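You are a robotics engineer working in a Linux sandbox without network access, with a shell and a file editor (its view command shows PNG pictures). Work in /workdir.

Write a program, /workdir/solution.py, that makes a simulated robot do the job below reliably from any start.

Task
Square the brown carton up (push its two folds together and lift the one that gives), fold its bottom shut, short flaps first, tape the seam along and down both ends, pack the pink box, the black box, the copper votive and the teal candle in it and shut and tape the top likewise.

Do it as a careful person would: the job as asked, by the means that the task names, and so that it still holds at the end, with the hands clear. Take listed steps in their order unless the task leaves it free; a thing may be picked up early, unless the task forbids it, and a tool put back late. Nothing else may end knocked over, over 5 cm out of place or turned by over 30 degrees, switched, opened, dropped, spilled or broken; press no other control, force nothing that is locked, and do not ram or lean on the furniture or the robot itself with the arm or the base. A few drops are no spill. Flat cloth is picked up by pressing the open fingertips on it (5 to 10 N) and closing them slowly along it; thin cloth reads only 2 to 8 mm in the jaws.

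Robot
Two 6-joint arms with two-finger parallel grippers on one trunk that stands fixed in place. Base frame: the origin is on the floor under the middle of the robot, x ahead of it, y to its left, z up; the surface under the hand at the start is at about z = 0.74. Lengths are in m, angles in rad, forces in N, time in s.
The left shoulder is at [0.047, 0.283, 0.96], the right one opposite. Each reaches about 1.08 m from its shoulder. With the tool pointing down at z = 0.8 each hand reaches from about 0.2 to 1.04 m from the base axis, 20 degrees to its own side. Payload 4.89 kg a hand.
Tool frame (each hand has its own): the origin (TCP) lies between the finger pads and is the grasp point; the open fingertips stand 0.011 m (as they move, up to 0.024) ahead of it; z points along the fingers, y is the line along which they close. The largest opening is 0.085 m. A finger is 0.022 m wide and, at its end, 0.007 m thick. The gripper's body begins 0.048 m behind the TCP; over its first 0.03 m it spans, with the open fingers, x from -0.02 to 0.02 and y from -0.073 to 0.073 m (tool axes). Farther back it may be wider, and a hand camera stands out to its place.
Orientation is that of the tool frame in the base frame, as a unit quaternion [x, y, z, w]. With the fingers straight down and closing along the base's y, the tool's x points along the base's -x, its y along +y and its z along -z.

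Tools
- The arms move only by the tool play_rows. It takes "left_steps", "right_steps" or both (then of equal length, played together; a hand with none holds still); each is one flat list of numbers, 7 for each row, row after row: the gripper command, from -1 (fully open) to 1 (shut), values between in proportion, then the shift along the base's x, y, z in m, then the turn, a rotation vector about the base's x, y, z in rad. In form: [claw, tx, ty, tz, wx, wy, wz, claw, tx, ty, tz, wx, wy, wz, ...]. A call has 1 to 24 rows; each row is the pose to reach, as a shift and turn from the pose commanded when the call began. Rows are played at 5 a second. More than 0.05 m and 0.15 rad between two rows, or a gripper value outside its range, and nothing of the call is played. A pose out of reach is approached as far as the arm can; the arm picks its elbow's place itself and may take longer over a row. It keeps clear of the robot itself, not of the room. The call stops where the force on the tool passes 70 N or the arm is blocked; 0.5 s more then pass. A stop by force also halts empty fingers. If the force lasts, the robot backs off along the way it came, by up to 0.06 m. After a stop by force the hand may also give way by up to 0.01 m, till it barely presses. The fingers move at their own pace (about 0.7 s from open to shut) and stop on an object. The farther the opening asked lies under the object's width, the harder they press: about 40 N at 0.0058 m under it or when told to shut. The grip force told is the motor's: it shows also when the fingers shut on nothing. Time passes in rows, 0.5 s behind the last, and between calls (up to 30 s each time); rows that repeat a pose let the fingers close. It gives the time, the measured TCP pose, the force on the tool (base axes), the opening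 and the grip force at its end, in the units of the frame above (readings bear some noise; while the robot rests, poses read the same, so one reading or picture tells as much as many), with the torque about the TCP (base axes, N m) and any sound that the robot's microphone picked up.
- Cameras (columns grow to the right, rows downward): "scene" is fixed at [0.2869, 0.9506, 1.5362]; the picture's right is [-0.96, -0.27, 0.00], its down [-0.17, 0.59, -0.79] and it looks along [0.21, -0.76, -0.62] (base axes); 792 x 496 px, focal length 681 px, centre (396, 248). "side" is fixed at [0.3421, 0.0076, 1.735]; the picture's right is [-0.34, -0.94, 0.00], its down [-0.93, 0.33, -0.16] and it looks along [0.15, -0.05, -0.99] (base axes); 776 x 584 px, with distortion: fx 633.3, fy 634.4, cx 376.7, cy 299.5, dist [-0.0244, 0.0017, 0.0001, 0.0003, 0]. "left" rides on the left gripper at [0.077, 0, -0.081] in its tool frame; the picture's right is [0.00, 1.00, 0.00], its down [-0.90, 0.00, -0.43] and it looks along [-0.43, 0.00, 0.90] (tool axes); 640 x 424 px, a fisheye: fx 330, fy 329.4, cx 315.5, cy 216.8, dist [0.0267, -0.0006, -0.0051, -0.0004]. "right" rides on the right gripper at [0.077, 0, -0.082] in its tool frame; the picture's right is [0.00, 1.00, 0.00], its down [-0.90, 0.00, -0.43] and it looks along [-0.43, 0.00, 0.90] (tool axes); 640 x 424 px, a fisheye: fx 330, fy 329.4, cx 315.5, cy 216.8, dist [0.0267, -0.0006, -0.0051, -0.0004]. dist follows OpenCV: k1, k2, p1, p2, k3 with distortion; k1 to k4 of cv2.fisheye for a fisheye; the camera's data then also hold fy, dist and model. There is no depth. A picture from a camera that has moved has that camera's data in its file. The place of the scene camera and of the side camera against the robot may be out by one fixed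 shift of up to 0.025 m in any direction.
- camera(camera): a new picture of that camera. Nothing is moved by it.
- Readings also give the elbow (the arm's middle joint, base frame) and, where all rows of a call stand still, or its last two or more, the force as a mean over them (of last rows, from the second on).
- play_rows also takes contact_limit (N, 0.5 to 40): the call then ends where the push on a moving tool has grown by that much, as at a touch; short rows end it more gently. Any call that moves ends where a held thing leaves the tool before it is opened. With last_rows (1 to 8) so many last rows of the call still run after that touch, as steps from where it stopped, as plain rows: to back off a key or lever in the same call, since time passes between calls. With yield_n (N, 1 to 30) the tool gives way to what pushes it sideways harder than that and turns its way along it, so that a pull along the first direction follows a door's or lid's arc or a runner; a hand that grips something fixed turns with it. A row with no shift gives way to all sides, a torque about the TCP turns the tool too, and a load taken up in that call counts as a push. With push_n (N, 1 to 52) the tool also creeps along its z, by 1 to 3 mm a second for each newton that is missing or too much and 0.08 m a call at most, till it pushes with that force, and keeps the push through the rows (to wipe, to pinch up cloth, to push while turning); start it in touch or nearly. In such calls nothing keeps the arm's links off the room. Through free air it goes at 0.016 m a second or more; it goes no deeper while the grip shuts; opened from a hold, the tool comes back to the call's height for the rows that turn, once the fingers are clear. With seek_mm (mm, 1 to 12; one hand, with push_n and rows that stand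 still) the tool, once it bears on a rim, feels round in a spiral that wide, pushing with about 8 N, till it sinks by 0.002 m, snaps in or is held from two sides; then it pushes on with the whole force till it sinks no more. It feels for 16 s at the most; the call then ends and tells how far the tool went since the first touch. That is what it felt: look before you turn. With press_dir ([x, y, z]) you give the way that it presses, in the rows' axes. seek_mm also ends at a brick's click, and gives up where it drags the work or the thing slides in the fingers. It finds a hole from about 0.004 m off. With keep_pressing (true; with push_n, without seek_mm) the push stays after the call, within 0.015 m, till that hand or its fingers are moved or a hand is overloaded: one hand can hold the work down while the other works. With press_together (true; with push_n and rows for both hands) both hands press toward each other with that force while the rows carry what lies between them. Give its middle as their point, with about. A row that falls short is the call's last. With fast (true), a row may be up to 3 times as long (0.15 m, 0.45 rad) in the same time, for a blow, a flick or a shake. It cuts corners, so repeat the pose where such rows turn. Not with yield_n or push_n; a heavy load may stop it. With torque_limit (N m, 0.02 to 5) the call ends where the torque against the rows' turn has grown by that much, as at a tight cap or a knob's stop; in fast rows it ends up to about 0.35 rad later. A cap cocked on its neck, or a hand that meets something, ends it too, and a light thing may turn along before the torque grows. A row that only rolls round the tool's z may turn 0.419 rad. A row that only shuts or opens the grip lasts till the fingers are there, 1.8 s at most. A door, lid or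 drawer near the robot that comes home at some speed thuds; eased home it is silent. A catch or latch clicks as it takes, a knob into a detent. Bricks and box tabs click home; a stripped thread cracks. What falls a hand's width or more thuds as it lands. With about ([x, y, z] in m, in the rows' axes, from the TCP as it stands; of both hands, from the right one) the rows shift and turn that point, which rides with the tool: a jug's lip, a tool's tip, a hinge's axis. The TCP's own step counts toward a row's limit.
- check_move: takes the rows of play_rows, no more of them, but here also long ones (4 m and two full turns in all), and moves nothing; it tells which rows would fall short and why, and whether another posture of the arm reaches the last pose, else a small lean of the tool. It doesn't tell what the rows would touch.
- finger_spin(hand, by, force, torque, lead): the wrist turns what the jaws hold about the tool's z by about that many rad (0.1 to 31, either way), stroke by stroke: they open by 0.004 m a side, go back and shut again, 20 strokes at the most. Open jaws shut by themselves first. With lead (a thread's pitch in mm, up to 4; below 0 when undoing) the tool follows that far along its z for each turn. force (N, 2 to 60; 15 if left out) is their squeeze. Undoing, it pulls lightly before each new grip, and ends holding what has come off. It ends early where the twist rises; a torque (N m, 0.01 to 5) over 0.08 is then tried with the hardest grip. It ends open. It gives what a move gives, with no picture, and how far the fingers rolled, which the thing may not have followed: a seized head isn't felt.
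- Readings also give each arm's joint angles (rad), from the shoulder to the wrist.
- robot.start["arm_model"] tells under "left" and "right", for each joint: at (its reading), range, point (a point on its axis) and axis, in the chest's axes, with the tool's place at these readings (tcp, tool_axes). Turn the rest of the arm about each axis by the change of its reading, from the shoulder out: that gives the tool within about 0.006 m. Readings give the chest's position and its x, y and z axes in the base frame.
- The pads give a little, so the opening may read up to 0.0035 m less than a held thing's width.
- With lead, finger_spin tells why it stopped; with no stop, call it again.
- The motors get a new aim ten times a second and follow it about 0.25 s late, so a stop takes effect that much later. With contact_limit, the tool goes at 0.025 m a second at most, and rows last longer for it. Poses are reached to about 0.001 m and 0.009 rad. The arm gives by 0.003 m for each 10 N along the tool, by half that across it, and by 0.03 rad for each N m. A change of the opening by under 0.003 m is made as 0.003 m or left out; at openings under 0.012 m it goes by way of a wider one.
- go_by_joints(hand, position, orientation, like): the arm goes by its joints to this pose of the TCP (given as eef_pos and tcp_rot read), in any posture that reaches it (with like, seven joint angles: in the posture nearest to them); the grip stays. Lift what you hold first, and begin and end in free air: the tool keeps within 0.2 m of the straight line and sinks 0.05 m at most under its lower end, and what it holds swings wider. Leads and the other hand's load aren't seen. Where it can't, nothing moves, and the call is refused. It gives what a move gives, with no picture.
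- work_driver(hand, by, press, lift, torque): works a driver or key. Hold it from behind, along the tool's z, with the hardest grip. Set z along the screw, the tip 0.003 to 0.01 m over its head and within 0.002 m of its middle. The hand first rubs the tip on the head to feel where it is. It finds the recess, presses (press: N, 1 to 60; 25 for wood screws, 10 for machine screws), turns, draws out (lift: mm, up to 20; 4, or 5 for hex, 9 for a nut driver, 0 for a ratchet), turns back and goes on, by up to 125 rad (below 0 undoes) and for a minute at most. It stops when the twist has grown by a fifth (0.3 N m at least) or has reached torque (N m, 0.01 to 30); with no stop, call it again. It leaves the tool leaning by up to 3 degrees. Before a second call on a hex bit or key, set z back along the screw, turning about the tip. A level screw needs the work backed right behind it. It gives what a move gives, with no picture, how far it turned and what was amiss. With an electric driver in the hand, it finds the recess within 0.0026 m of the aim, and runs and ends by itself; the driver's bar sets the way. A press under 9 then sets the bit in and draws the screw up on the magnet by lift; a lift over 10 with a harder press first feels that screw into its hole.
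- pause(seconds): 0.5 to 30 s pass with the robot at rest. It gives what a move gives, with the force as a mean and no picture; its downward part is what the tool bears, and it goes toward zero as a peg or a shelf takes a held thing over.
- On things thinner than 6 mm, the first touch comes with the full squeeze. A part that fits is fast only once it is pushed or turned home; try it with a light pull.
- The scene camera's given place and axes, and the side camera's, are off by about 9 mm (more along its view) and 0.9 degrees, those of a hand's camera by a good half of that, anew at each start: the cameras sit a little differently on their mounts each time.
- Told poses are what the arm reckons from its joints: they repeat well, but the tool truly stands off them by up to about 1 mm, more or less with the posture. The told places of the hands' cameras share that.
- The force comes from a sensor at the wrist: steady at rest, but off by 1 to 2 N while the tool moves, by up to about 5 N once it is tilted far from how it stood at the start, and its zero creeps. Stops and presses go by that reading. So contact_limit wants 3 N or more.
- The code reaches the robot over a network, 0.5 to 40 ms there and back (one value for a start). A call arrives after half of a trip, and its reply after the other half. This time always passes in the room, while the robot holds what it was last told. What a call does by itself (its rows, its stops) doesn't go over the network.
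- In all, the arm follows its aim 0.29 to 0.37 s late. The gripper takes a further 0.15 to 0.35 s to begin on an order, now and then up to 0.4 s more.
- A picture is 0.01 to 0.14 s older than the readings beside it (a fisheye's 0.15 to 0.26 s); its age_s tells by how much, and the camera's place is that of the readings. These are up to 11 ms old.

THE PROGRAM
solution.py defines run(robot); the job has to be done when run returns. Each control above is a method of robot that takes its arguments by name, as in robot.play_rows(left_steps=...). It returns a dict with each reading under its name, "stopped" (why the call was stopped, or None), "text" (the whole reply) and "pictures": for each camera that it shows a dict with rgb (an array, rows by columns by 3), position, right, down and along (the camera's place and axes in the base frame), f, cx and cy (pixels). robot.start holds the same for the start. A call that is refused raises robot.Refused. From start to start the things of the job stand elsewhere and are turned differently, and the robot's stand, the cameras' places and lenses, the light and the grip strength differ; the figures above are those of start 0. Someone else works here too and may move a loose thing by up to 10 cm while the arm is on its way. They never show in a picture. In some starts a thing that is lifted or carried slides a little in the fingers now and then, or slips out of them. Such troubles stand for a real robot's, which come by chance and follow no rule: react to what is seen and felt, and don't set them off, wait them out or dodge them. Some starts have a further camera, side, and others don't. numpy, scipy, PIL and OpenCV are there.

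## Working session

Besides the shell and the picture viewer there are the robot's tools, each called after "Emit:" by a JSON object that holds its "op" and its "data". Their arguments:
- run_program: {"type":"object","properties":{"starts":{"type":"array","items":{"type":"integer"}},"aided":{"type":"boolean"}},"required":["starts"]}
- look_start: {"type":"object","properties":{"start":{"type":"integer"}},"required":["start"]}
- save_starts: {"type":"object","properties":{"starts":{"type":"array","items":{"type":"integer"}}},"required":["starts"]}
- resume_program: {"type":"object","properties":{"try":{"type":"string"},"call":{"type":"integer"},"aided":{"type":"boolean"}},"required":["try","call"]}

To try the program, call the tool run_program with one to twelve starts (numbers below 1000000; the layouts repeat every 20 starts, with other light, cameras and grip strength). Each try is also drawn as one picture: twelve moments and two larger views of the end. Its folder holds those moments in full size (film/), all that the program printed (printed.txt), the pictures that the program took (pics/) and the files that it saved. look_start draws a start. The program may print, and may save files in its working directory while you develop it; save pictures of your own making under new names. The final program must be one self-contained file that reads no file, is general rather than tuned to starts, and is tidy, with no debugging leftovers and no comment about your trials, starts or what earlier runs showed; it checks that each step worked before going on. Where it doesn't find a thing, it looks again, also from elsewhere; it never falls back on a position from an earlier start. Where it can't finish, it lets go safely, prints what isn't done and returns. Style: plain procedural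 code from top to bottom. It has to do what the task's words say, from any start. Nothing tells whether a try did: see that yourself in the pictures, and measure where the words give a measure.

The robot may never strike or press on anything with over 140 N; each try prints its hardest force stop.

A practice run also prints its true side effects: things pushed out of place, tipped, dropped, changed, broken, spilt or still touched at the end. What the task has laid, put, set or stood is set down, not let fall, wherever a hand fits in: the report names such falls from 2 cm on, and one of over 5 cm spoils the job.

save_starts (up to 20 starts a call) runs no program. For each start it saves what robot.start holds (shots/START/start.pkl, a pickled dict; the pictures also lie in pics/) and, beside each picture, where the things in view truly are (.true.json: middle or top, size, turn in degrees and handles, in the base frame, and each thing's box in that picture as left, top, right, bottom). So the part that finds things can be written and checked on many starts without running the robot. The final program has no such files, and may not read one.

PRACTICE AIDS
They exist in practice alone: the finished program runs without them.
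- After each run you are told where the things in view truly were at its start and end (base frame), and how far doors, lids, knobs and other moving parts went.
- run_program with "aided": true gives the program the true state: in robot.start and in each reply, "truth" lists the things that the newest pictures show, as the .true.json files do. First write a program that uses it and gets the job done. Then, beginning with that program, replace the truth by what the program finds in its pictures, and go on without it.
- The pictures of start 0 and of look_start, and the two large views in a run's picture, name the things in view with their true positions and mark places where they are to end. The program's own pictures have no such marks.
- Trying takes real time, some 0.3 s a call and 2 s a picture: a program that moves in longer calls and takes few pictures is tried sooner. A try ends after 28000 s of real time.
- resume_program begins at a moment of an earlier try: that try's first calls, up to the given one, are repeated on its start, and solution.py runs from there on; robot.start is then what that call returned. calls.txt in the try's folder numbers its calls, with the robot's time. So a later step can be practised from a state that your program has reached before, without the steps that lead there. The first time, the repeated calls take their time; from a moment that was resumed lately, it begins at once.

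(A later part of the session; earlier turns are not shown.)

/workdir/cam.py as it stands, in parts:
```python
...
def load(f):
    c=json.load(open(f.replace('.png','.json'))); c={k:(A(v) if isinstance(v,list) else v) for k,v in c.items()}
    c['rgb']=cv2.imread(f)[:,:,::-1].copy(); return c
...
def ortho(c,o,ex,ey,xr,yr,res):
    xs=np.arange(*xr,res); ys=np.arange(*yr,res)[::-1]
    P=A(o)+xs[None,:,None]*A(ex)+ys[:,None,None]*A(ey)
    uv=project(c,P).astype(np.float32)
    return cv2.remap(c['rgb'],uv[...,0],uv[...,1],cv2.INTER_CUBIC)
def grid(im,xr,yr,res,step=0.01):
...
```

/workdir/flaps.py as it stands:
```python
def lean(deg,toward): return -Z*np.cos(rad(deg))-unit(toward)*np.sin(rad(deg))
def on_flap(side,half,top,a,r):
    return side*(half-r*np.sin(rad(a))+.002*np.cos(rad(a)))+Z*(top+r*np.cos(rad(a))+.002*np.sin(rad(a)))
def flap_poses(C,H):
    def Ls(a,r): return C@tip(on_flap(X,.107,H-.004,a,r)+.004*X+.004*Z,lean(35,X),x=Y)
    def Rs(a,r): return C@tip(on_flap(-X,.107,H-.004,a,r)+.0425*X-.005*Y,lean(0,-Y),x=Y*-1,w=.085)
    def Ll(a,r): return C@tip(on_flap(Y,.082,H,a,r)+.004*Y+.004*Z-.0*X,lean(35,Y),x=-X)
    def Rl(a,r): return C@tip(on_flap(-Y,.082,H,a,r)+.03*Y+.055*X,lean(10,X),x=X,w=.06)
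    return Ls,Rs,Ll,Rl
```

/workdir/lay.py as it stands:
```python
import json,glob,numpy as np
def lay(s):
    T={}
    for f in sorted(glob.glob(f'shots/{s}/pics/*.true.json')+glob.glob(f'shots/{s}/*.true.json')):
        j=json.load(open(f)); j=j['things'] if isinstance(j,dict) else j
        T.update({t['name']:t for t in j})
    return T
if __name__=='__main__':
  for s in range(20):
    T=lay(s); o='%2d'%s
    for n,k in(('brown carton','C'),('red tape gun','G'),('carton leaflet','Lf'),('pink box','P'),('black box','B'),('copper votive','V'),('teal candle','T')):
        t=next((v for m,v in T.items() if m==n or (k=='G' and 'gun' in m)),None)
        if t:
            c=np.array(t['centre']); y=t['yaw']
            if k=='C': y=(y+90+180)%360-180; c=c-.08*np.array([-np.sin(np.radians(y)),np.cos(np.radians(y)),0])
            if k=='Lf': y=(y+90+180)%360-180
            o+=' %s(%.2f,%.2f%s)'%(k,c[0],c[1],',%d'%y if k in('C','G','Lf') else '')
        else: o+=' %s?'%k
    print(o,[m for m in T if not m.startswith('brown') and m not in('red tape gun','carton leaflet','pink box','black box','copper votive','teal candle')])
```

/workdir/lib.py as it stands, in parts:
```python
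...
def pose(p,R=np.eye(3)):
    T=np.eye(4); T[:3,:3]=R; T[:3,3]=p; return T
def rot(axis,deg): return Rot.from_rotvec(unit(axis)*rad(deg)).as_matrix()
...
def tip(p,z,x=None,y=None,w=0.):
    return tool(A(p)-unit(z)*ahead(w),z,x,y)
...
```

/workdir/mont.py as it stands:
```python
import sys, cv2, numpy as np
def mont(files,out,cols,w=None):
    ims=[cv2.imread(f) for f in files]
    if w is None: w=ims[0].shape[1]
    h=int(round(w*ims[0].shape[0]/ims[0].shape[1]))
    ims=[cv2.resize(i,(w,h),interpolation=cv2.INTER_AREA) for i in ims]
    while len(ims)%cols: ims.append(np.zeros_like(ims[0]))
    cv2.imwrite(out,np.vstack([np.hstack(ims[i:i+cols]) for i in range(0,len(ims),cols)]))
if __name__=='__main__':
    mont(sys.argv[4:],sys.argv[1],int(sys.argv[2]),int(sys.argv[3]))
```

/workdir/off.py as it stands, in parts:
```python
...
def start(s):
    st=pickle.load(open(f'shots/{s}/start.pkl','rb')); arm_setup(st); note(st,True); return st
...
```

Emit:
{"op": "resume_program", "data": {"try": "020_start0", "call": 188, "aided": true}}

```text
start 0: the program ran to its end; ended at 384 s after 59 calls; force stops 0; side effects: teal candle was let fall 3 cm into its place; picture: runs/021_start0/film.png
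truly, at the start (base frame, m): brown carton middle [0.545, 0.16, 0.742], turned -90.0 degrees; pink box middle [0.465, -0.274, 0.763], turned 117.0 degrees; brown carton inside top [0.5, 0.16, 0.823], turned -90.0 degrees; black box middle [0.645, -0.255, 0.757], turned 0.0 degrees; copper votive middle [0.512, -0.15, 0.771], turned 135.0 degrees; teal candle middle [0.559, -0.283, 0.773], turned 24.0 degrees; brown carton left top flap middle [0.632, 0.185, 0.748], turned to 0.0 degrees (shut 90.0, open 0.0); brown carton front top flap middle [0.636, 0.16, 0.742], turned to 0.0 degrees (shut 90.0, open 0.0); brown carton left wall middle [0.545, 0.185, 0.748], turned to 2.0 degrees (shut 90.0, open 0.0); red tape gun middle [0.549, 0.374, 0.769], turned 10.0 degrees; carton leaflet middle [0.884, 0.08, 0.873], turned -90.0 degrees; brown carton left bottom flap middle [0.458, 0.185, 0.748], turned to 0.0 degrees (shut 90.0, open 0.0); brown carton back top flap middle [0.636, 0.0, 0.751], turned to 0.0 degrees (shut 90.0, open 0.0); brown carton front bottom flap middle [0.454, 0.16, 0.742], turned to 0.0 degrees (shut 90.0, open 0.0); brown carton back wall middle [0.545, 0.0, 0.751], turned to 178.0 degrees (shut 90.0, open 0.0); brown carton right top flap middle [0.632, -0.025, 0.745], turned to -0.0 degrees (shut 90.0, open 0.0)
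truly, at the end (base frame, m): brown carton middle [0.457, 0.135, 0.792], turned 43.0 degrees; pink box middle [0.52, 0.129, 0.77], turned -48.0 degrees; brown carton inside top [0.513, 0.075, 0.748], turned 43.0 degrees; black box middle [0.503, 0.04, 0.764], turned -52.0 degrees; copper votive middle [0.566, 0.074, 0.778], turned 136.0 degrees; teal candle middle [0.469, 0.11, 0.778], turned 24.0 degrees; brown carton front top flap middle [0.458, 0.135, 0.884], turned to 0.9 degrees (shut 90.0, open 0.0); brown carton left top flap middle [0.438, 0.004, 0.88], turned to 0.3 degrees (shut 90.0, open 0.0); brown carton back top flap middle [0.57, 0.024, 0.883], turned to 8.5 degrees (shut 90.0, open 0.0); brown carton right top flap middle [0.593, 0.151, 0.88], turned to 0.0 degrees (shut 90.0, open 0.0); brown carton left wall middle [0.438, 0.004, 0.792], turned to 87.6 degrees (shut 90.0, open 0.0); brown carton back wall middle [0.574, 0.02, 0.792], turned to 92.4 degrees (shut 90.0, open 0.0); brown carton right wall middle [0.594, 0.151, 0.792], turned to 87.6 degrees (shut 90.0, open 0.0); brown carton front bottom flap middle [0.485, 0.105, 0.742], turned to 90.0 degrees (shut 90.0, open 0.0); brown carton left bottom flap middle [0.466, 0.033, 0.745], turned to 89.7 degrees (shut 90.0, open 0.0); brown carton right bottom flap middle [0.565, 0.122, 0.745], turned to 89.7 degrees (shut 90.0, open 0.0)
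truly, parts that move: brown carton left top flap turns from 90 (shut) to 0 (open) degrees: 0 at the start, 0 to 0.3 on the way, 0.3 at the end; brown carton front top flap turns from 90 (shut) to 0 (open) degrees: 0 at the start, -1.3 to 0.9 on the way, 0.9 at the end; brown carton left wall turns from 90 (shut) to 0 (open) degrees: 2 at the start, 2 to 87.7 on the way, 87.6 at the end; brown carton left bottom flap turns from 90 (shut) to 0 (open) degrees: 0 at the start, 0 to 89.9 on the way, 89.7 at the end; brown carton back top flap turns from 90 (shut) to 0 (open) degrees: 0 at the start, 0 to 16 on the way, 8.5 at the end; brown carton front bottom flap turns from 90 (shut) to 0 (open) degrees: 0 at the start, 0 to 90.2 on the way, 90 at the end; brown carton back wall turns from 90 (shut) to 0 (open) degrees: 178 at the start, 92.3 to 178 on the way, 92.4 at the end; brown carton right top flap turns from 90 (shut) to 0 (open) degrees: -0 at the start, -0 to -0 on the way, 0 at the end
as much as 
down 295s r[526, 126, 786] F[0.4, 0.8, -0.6] 
   truth [0.468, 0.154, 0.792] 33.0 90 bbf=89 btf=1 bw=92 fbf=90 ftf=0 ltf=0 lw=87 rbf=89 rtf=0 rw=87
{'name': 'pink box', 'centre': [0.528, 0.127, 0.77], 'size': [0.09, 0.048, 0.046], 'yaw': -57.0, 'tilt': 0, 'foot_top_z': [0.747, 0.793]} [0.034 0.029 0.03 ]
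   truth [0.468, 0.154, 0.792] 33.0 90 bbf=89 bw=92 ftf=0 lbf=89 ltf=0 lw=87 rbf=89 rtf=0 rw=87
black box 0.0447 8.5
lifted 314s r[645, -256, 1001] F[0.5, 0.1, -1.2] 
   truth [0.468, 0.154, 0.792] 33.0 90 bbf=89 btf=1 bw=92 fbf=90 ftf=0 lbf=89 ltf=0 lw=87 rtf=0 rw=87
low 320s r[507, 38, 790] F[-0.5, 0.4, -0.8] 
  stopped: stopped in row 1 (right hand): the force on the tool changed by as much as 
down 321s r[506, 38, 777] F[0.0, -0.2, -0.6] 
   truth [0.466, 0.134, 0.792] 39.0 90 bbf=89 btf=5 bw=92 fbf=90 ftf=0 lbf=89 ltf=0 lw=87 rtf=0 rw=87
{'name': 'black box', 'centre': [0.505, 0.036, 0.764], 'size': [0.08, 0.045, 0.034], 'yaw': -56.0, 'tilt': 0, 'foot_top_z': [0.747, 0.781]} [-0.035 -0.034  0.024]
   truth [0.466, 0.134, 0.792] 39.0 90 bbf=89 btf=5 bw=92 fbf=90 ftf=0 lbf=89 ltf=0 lw=87 rbf=89 rtf=0 rw=87
copper votive 0.0499 19.2
lifted 338s r[511, -147, 1030] F[0.3, 0.3, -1.5] 
   truth [0.466, 0.134, 0.792] 39.0 90 bbf=89 btf=5 bw=92 fbf=90 ftf=0 ltf=0 lw=87 rbf=89 rtf=0 rw=87
low 345s r[566, 65, 832] F[-4.3, -1.4, 24.5] 
  stopped: stopped in row 1 (right hand): the force on the tool changed by as much as 
down 346s r[566, 66, 834] F[-1.5, -0.8, 7.5] 
   truth [0.457, 0.135, 0.792] 43.0 90 bbf=90 btf=8 bw=92 fbf=90 ftf=-1 ltf=0 lw=87 rbf=89 rtf=0 rw=87
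{'name': 'copper votive', 'centre': [0.566, 0.074, 0.778], 'size': [0.05, 0.05, 0.062], 'yaw': 136.0, 'tilt': 0, 'foot_top_z': [0.747, 0.809]} [ 0.037 -0.036  0.038]
   truth [0.457, 0.135, 0.792] 43.0 90 bbf=90 btf=8 bw=92 fbf=90 ftf=-1 lbf=89 ltf=0 lw=87 rtf=0
teal candle 0.0473 18.1
lifted 366s r[561, -286, 1034] F[0.6, 0.6, -2.2] 
   truth [0.457, 0.135, 0.792] 43.0 90 btf=8 bw=92 fbf=90 ftf=-1 lbf=89 ltf=0 lw=87 rbf=89 rtf=0 rw=87
low 377s r[470, 103, 832] F[1.3, 1.4, 16.1] 
  stopped: stopped in row 1 (right hand): the force on the tool changed by as much as 
down 378s r[470, 103, 834] F[1.3, 1.2, 7.1] 
   truth [0.457, 0.135, 0.792] 43.0 90 btf=8 bw=92 fbf=90 ftf=0 lbf=89 ltf=0 lw=87 rbf=89 rtf=0 rw=87
{'name': 'teal candle', 'centre': [0.469, 0.11, 0.778], 'size': [0.048, 0.048, 0.066], 'yaw': 24.0, 'tilt': 5, 'foot_top_z': [0.743, 0.814]} [-0.024  0.047  0.038]
== packed t=384.0
```

```bash
cd /workdir && head -20 runs/021_start0/printed.txt | cut -c1-200; python3 mont.py v/a.png 3 600 $(ls runs/021_start0/pics/*.png | tail -12)
```

```text
   truth [0.47, 0.152, 0.792] 32.0 90 bbf=89 bw=92 fbf=90 ftf=0 lbf=89 ltf=0 lw=87 rbf=89 rtf=0 rw=87
pink box 0.0476 6.3
lifted 284s r[464, -274, 1010] F[0.6, 0.1, -1.4] 
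   truth [0.47, 0.152, 0.792] 32.0 90 bbf=89 btf=1 bw=92 fbf=90 ftf=0 ltf=0 lw=87 rbf=89 rtf=0 rw=87
low 293s r[526, 126, 799] F[0.9, -0.1, -0.6] 
  stopped: stopped in row 1 (right hand): the force on the tool changed by as much as 
down 295s r[526, 126, 786] F[0.4, 0.8, -0.6] 
   truth [0.468, 0.154, 0.792] 33.0 90 bbf=89 btf=1 bw=92 fbf=90 ftf=0 ltf=0 lw=87 rbf=89 rtf=0 rw=87
{'name': 'pink box', 'centre': [0.528, 0.127, 0.77], 'size': [0.09, 0.048, 0.046], 'yaw': -57.0, 'tilt': 0, 'foot_top_z': [0.747, 0.793]} [0.034 0.029 0.03 ]
   truth [0.468, 0.154, 0.792] 33.0 90 bbf=89 bw=92 ftf=0 lbf=89 ltf=0 lw=87 rbf=89 rtf=0 rw=87
black box 0.0447 8.5
lifted 314s r[645, -256, 1001] F[0.5, 0.1, -1.2] 
   truth [0.468, 0.154, 0.792] 33.0 90 bbf=89 btf=1 bw=92 fbf=90 ftf=0 lbf=89 ltf=0 lw=87 rtf=0 rw=87
low 320s r[507, 38, 790] F[-0.5, 0.4, -0.8] 
  stopped: stopped in row 1 (right hand): the force on the tool changed by as much as 
down 321s r[506, 38, 777] F[0.0, -0.2, -0.6] 
   truth [0.466, 0.134, 0.792] 39.0 90 bbf=89 btf=5 bw=92 fbf=90 ftf=0 lbf=89 ltf=0 lw=87 rtf=0 rw=87
{'name': 'black box', 'centre': [0.505, 0.036, 0.764], 'size': [0.08, 0.045, 0.034], 'yaw': -56.0, 'tilt': 0, 'foot_top_z': [0.747, 0.781]} [-0.035 -0.034  0.024]
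   truth [0.466, 0.134, 0.792] 39.0 90 bbf=89 btf=5 bw=92 fbf=90 ftf=0 lbf=89 ltf=0 lw=87 rbf=89 rtf=0 rw=87
copper votive 0.0499 19.2
```

View /workdir/v/a.png

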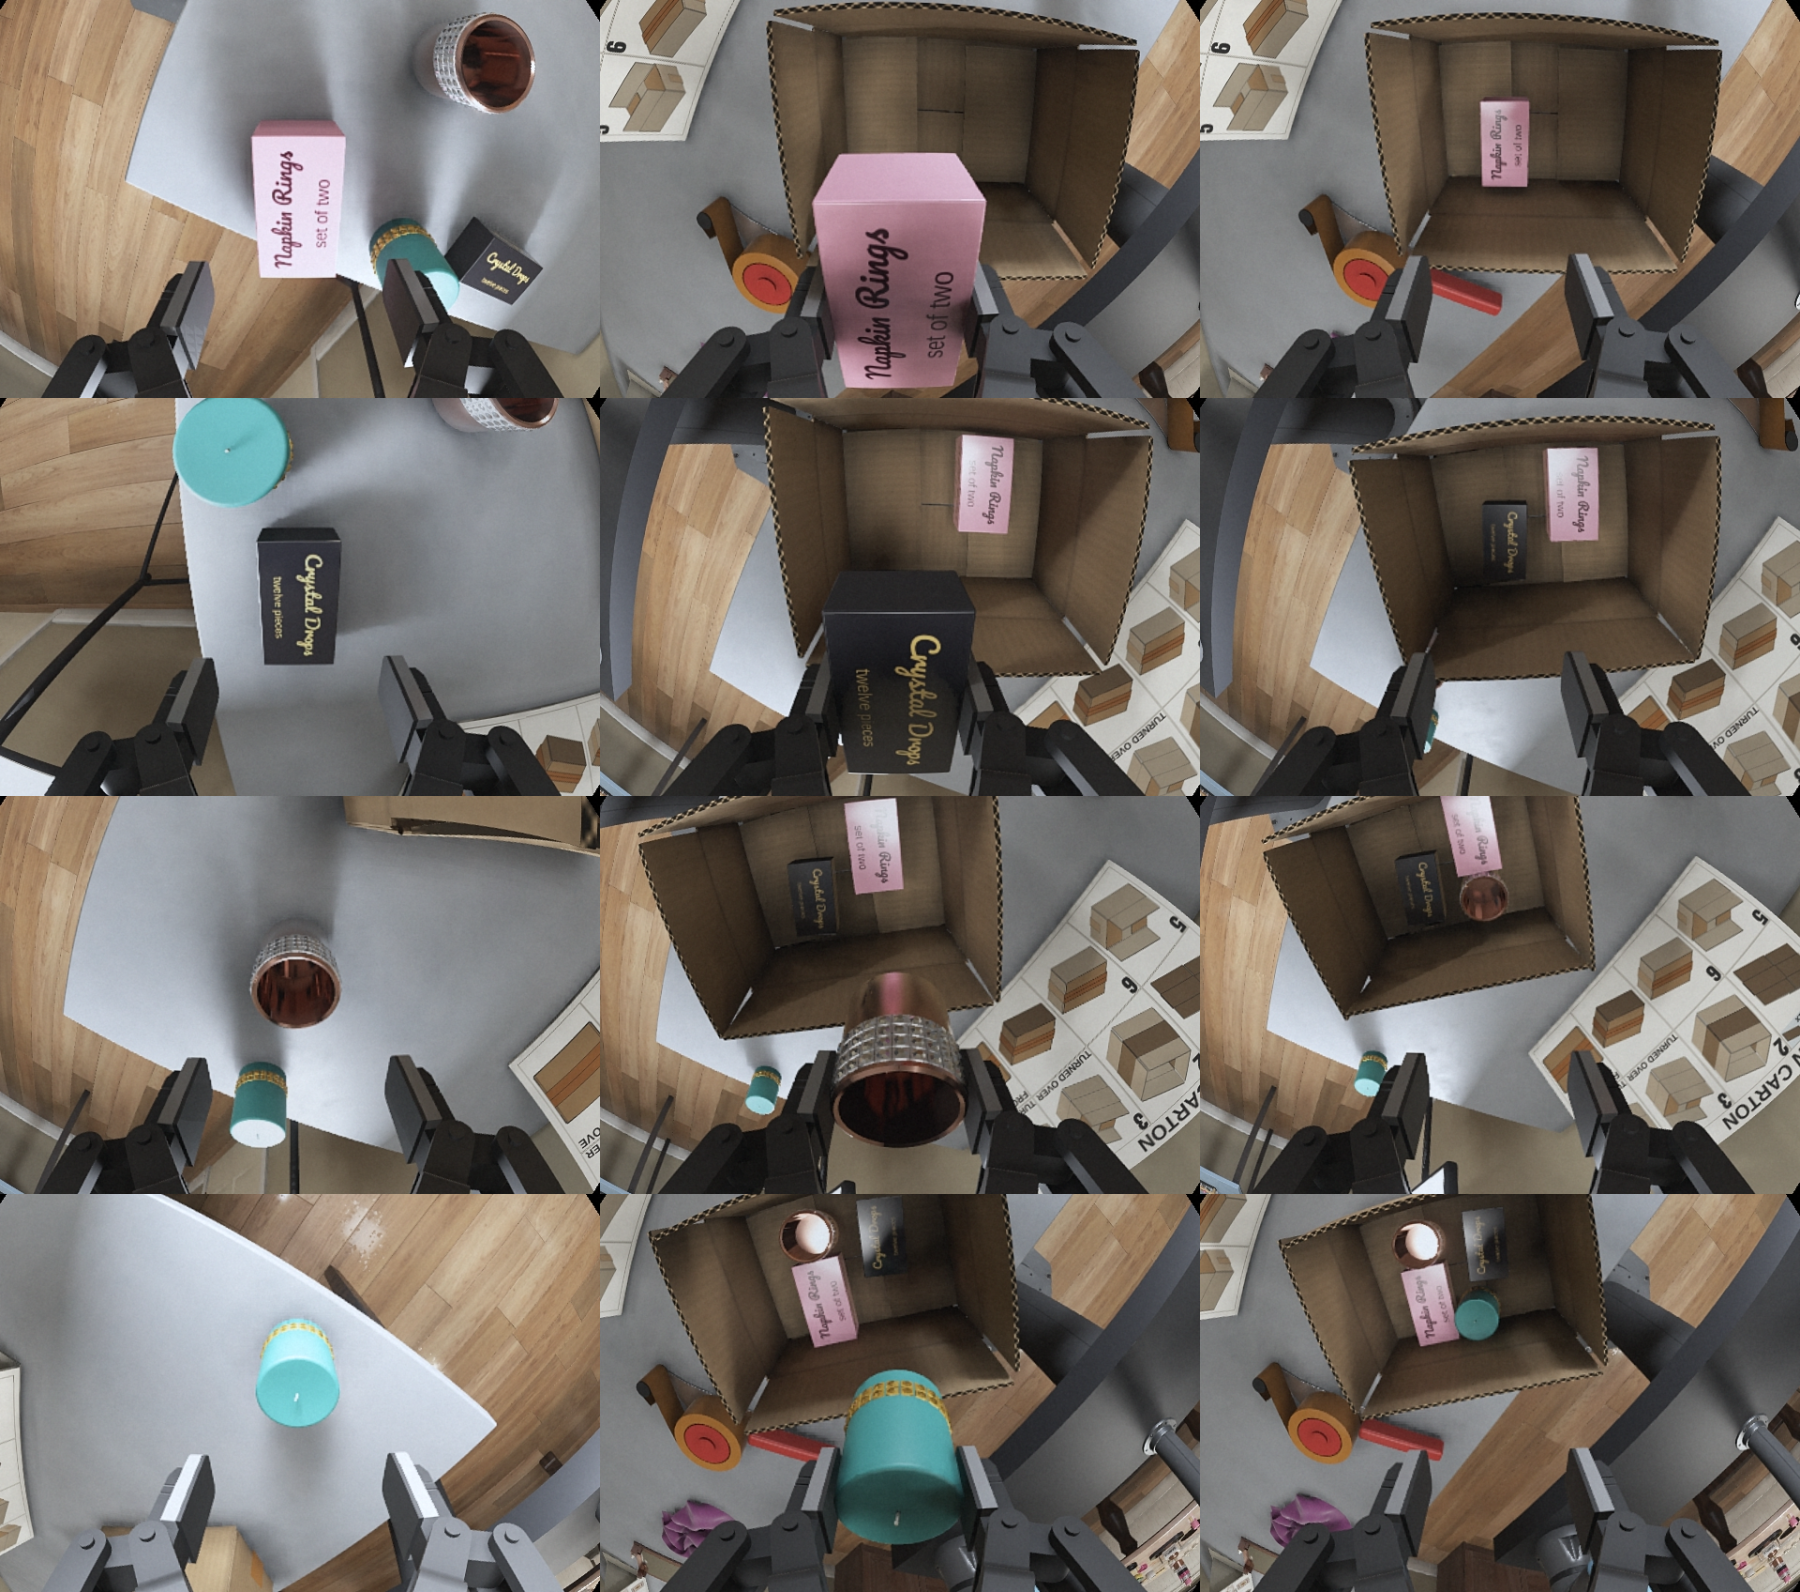

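```bash
cd /workdir && cat > t1.py <<'E'
exec(open('lib.py').read()); exec(open('flaps.py').read())
import cam,glob
C=pose([.519,.087,.74],rot(Z,33)); H=.182
T=C@tip([-.02,-.06,H+.005],lean(40,-Y),x=-X)
f=sorted(glob.glob('runs/018_start0/pics/*side.png'))[-1]; c=cam.load(f); print(f)
a=cam.grid(cam.ortho(c,T[:3,3],T[:3,0],-T[:3,2],(-.12,.13),(-.04,.3),.0004),(-.12,.13),(-.04,.3),.0004)
C=pose([.5185,.081,.74],rot(Z,30.3))
T=C@tip([.06,0,.184],lean(20,X),x=-X,w=.06); T[:3,3]=[.575,.116,.946]
f=sorted(glob.glob('runs/015_start0/pics/*scene.png'))[-1]; c=cam.load(f); print(f)
b=cam.grid(cam.ortho(c,T[:3,3],T[:3,0],-T[:3,2],(-.12,.13),(-.04,.3),.0004),(-.12,.13),(-.04,.3),.0004)
g=lambda i:(255*(i/255.)**.6).astype(np.uint8)
cv2.imwrite('v/a.png',g(np.hstack([a,b]))[:,:,::-1])
E
python3 t1.py
```

```text
runs/018_start0/pics/170_side.png
runs/015_start0/pics/138_scene.png
```

View /workdir/v/a.png

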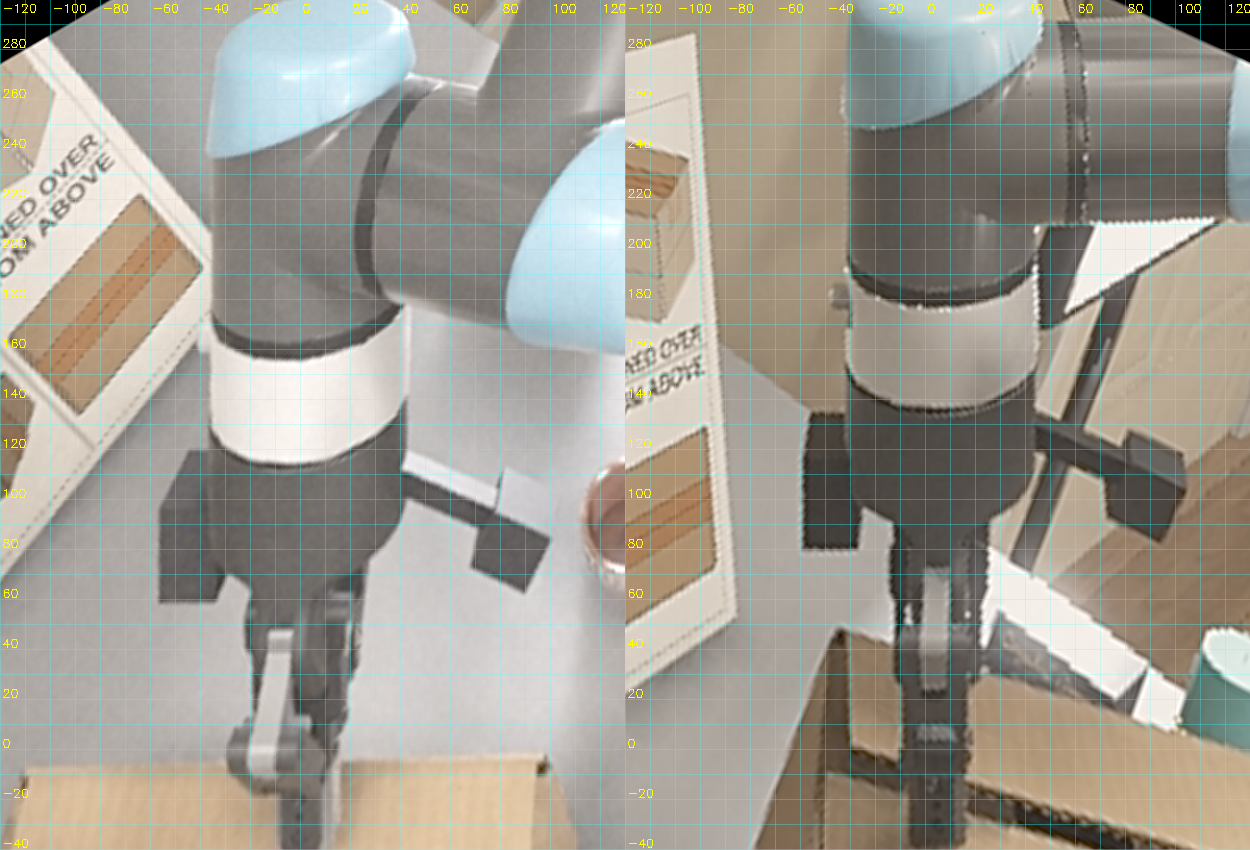

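```bash
cd /workdir && cat > t1.py <<'E'
import pickle,numpy as np,glob
from lay import lay
for s in (0,7):
    st=pickle.load(open(f'shots/{s}/start.pkl','rb'))
    print(st['chest position'],st['chest axes'])
    for h in ('left','right'):
        m=st['arm_model'][h]; print(s,h,{k:np.round(v,3).tolist() for k,v in m.items()})
for s in range(20):
    st=pickle.load(open(f'shots/{s}/start.pkl','rb')); T=lay(s)
    print(s,st['chest position'],np.round(st['arm_model']['left']['point'][0],3),np.round(st['left_eef_pos'],2),np.round(st['right_eef_pos'],2),[(n[:12],t.get('centre'),t.get('size'),t.get('foot_top_z'),t.get('tilt')) for n,t in T.items() if 'lamp' in n or 'leaflet' in n],T['pink box']['foot_top_z'])
E
python3 t1.py; cat runs/010_start0/solution.py | sed -n '/^def run/,$p'; python3 mont.py v/a.png 4 480 $(for s in 0 1 2 3 4 5 6 7 8 9 10 11 12 13 14 15 16 17 18 19; do ls shots/$s/pics/*scene.png; done)
```

```text
[0.0001, -0.0001, 0.96] [[1.0, 0.0, 0.0], [0.0, 1.0, 0.0], [0.0, 0.0, 1.0]]
def run(robot):
    begin(robot)
    x=0.545; w=0.05
    def E(y,z,t,s):
        T=tool([x,y,z],[0,s*np.sin(rad(t)),-np.cos(rad(t))],x=[0,1,0]); return T@shift(-s*.011,0,-.021)
    go(E(.29,.95,6,-1),E(.05,.95,0,1),lg=w,rg=w)
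    go(right=E(.05,.77,0,1))
    go(right=E(.05,.7505,0,1),step=.01); rep('touch r')
    go(right=E(.07,.7505,0,1),step=.005); rep('slid')
    go(right=E(.07,.78,0,1))
    T=snap('side')
    yl=T['brown carton']['centre'][1]+.105; yr=yl-.37; x=T['brown carton']['centre'][0]
    go(E(yl+.006,.78,6,-1),E(yr-.003,.78,6,1))
    go(E(yl+.006,.7433,6,-1),E(yr-.003,.749,6,1),step=.02)
    def both(th,F,r=.16,tl=6,tr=6):
        c,s=np.cos(rad(th)),np.sin(rad(th))
        sl=.16*(1-np.cos(rad(min(th,90))))
        HL=A(yl-sl,.7433); H=A(yl-sl-.21,.7433); HR=H+A(-.16*c,.16*s); u=unit(HL-HR)*F*.00035
        if r<.16: HR=HR+(.16-r)*A(np.sin(rad(6)),-1) if th<84 else H+A(-r*c,r*s)
        return E(*(HL-[u[0],0]),tl,-1),E(*(HR+u),tr,1)
    go(*both(2,25),step=.003); rep('push')
    def arc(a,b,F0,F1,r0=.16,r1=.16,left=True):
        n=int(abs(b-a)/4)+1
        P=[both(a+(b-a)*k/n,F0+(F1-F0)*k/n,r0+(r1-r0)*k/n,tl=np.interp(a+(b-a)*k/n,[45,100],[6,30])) for k in range(1,n+1)]
        go([p[0] for p in P] if left else None,[p[1] for p in P],hold=3,step=.015); rep('a%d'%b); snap('side')
    arc(2,14,25,25); arc(14,30,25,2); mark('open')
    arc(30,45,2,0,.16,.145); arc(45,70,0,0,.145,.145); arc(70,100,0,0,.145,.145); snap('scene'); mark('100')
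    go(left=shift(0,.04,0)@S['cmd']['left']); go(left=shift(0,.1,.2)@S['cmd']['left']); snap('side')
    arc(100,120,0,0,.145,.145,False); arc(120,145,0,0,.145,.145,False); snap('scene')
    arc(145,110,0,0,.145,.145,False); arc(110,70,0,0,.145,.145,False); snap('scene')Traceback (most recent call last):
  File "/workdir/t1.py", line 7, in <module>
    m=st['arm_model'][h]; print(s,h,{k:np.round(v,3).tolist() for k,v in m.items()})
                                       ~~~~~~~~^^^^^
    return _wrapfunc(a, 'round', decimals=decimals, out=out)
    return _wrapit(obj, method, *args, **kwds)
    result = getattr(arr, method)(*args, **kwds)
numpy._core._exceptions._UFuncOutputCastingError: Cannot cast ufunc 'multiply' output from dtype('float64') to dtype('bool') with casting rule 'same_kind'
```

View /workdir/v/a.png

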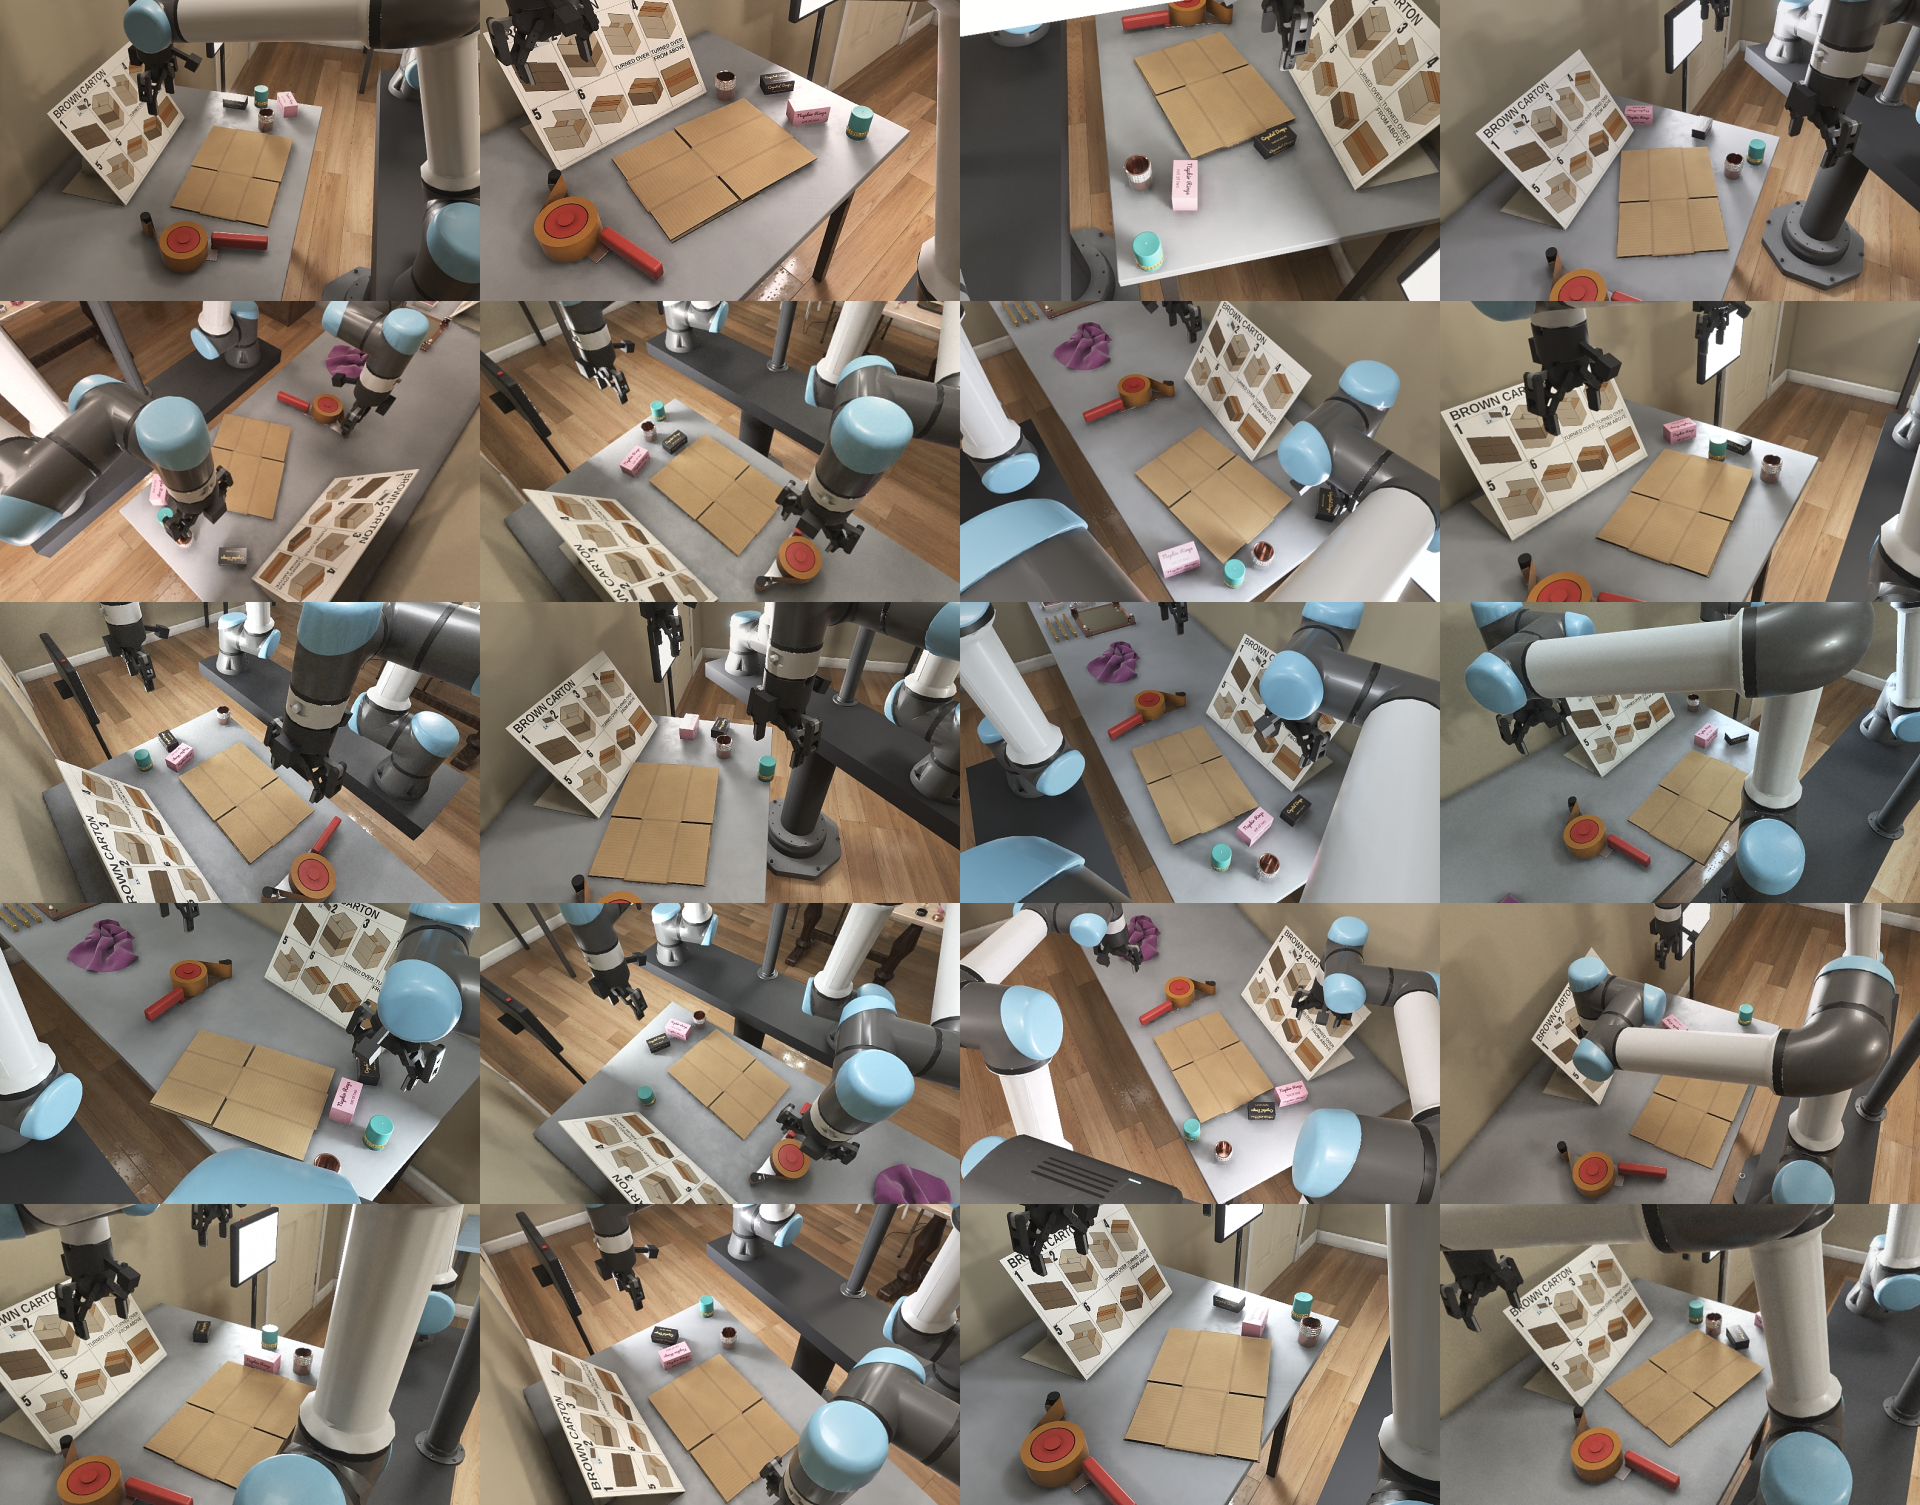

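```bash
cd /workdir && cat > t1.py <<'E'
import pickle,numpy as np,glob
from lay import lay
for s in (0,):
    st=pickle.load(open(f'shots/{s}/start.pkl','rb'))
    for h in ('left','right'):
        m=st['arm_model'][h]; print(s,h,m)
for s in range(20):
    st=pickle.load(open(f'shots/{s}/start.pkl','rb')); T=lay(s)
    print(s,np.round(A:=np.array(st['chest position'])+st['arm_model']['left']['point'][0],3),np.round(st['left_eef_pos'],2),np.round(st['right_eef_pos'],2),[(n[6:],t.get('centre'),t.get('size'),t.get('yaw')) for n,t in T.items() if 'lamp' in n or (s<2 and 'leaflet' in n)],T['pink box']['foot_top_z'][0])
E
python3 t1.py
```

```text
0 left {'at': [0.09355, 0.34488, 0.0, 1.39801, 1.74341, 1.5708, 0.09355], 'range': [[-2.96706, 2.96706], [-1.65806, 1.95477], [0.0, 0.0], [0.03491, 2.86234], [-1.15192, 4.76475], [-2.96706, 2.96706], [-3.05433, 3.05433]], 'point': [[0.06, 0.42, 0.0], [0.0471, 0.2826, 0.0], [0.0471, 0.2826, 0.0], [0.2024, 0.3996, 0.4], [0.5869, 0.3635, 0.3328], [0.5751, 0.2371, 0.3328], [0.6747, 0.2277, 0.2329]], 'axis': [[0.0, 0.0, -1.0], [0.0934, 0.9956, 0.0], [0.0, 0.0, 0.0], [0.0934, 0.9956, 0.0], [-0.0934, -0.9956, 0.0], [0.9956, -0.0934, 0.0006], [-0.0006, 0.0001, 1.0]], 'slides': [False, False, False, False, False, False, False], 'tcp': [0.6748, 0.2277, 0.0908], 'tool_axes': [[-1.0, 0.0001, -0.0006], [0.0001, 1.0, -0.0001], [0.0006, -0.0001, -1.0]]}
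0 right {'at': [-0.01693, -0.0007, 0.0, 1.68372, 1.68285, 1.56957, -0.01693], 'range': [[-2.96706, 2.96706], [-1.65806, 1.95477], [0.0, 0.0], [0.03491, 2.86234], [-1.15192, 4.76475], [-2.96706, 2.96706], [-3.05433, 3.05433]], 'point': [[0.06, -0.42, 0.0], [0.0623, -0.282, 0.0], [0.0623, -0.282, 0.0], [0.0598, -0.413, 0.425], [0.4493, -0.4196, 0.3811], [0.4515, -0.2926, 0.3811], [0.5514, -0.2942, 0.281]], 'axis': [[0.0, 0.0, 1.0], [0.0169, 0.9999, 0.0], [0.0, 0.0, 0.0], [0.0169, 0.9999, 0.0], [-0.0169, -0.9999, 0.0], [-0.9999, 0.0169, 0.0003], [-0.0003, 0.0012, -1.0]], 'slides': [False, False, False, False, False, False, False], 'tcp': [0.5514, -0.294, 0.139], 'tool_axes': [[-1.0, 0.0, 0.0003], [0.0, 1.0, 0.0012], [-0.0003, 0.0012, -1.0]]}
0 [0.06 0.42 0.96] [0.67 0.23 1.05] [ 0.55 -0.29  1.1 ] [(' leaflet', [0.884, 0.08, 0.873], [0.42, 0.193, 0.265], -90.0)] 0.74
1 [0.06 0.42 0.96] [0.69 0.41 1.05] [ 0.55 -0.1   1.1 ] [(' leaflet', [0.897, 0.217, 0.873], [0.42, 0.193, 0.265], -92.0), ('lamp switch', [0.8, -0.402, 1.033], None, None)] 0.74
2 [0.06 0.42 0.96] [0.59 0.47 1.04] [ 0.55 -0.09  1.06] [] 0.74
3 [0.06 0.42 0.96] [0.58 0.35 1.06] [ 0.54 -0.15  1.1 ] [('lamp switch', [0.529, -0.461, 1.033], None, None)] 0.74
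4 [0.06 0.42 0.96] [0.62 0.25 1.  ] [ 0.52 -0.21  1.07] [('lamp switch', [0.65, -0.502, 1.033], None, None)] 0.74
5 [0.06 0.42 0.96] [0.58 0.47 1.03] [ 0.58 -0.13  1.01] [('lamp switch', [0.75, -0.402, 1.033], None, None)] 0.74
6 [0.06 0.42 0.96] [0.58 0.33 1.07] [ 0.57 -0.2   1.  ] [('lamp', [0.641, -0.5, 0.513], [0.439, 0.381, 1.034], 90.0)] 0.74
7 [0.06 0.42 0.96] [0.6  0.32 1.07] [ 0.62 -0.2   1.03] [('lamp switch', [0.75, -0.452, 1.033], None, None)] 0.74
8 [0.06 0.42 0.96] [0.51 0.34 1.1 ] [ 0.58 -0.13  1.09] [('lamp switch', [0.7, -0.452, 1.033], None, None)] 0.74
9 [0.06 0.42 0.96] [0.56 0.25 1.06] [ 0.52 -0.21  1.07] [] 0.74
10 [0.06 0.42 0.96] [0.55 0.49 1.09] [0.56 0.   1.05] [('lamp switch', [0.7, -0.352, 1.033], None, None)] 0.74
11 [0.06 0.42 0.96] [0.56 0.56 1.07] [ 0.56 -0.01  1.  ] [] 0.74
12 [0.06 0.42 0.96] [0.58 0.49 1.02] [ 0.55 -0.08  1.01] [] 0.74
13 [0.06 0.42 0.96] [0.58 0.42 1.04] [ 0.55 -0.12  1.08] [('lamp switch', [0.7, -0.452, 1.033], None, None)] 0.74
14 [0.06 0.42 0.96] [0.7  0.37 1.02] [ 0.63 -0.22  1.06] [] 0.74
15 [0.06 0.42 0.96] [0.58 0.3  1.02] [ 0.62 -0.15  1.01] [] 0.74
16 [0.06 0.42 0.96] [0.5  0.25 1.03] [ 0.54 -0.16  1.07] [('lamp switch', [0.65, -0.502, 1.033], None, None)] 0.74
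17 [0.06 0.42 0.96] [0.67 0.41 0.99] [ 0.64 -0.21  1.01] [('lamp switch', [0.75, -0.502, 1.033], None, None)] 0.74
18 [0.06 0.42 0.96] [0.67 0.24 1.06] [ 0.62 -0.21  1.02] [('lamp switch', [0.75, -0.502, 1.033], None, None)] 0.74
19 [0.06 0.42 0.96] [0.68 0.42 1.06] [ 0.55 -0.13  1.  ] [] 0.74
```

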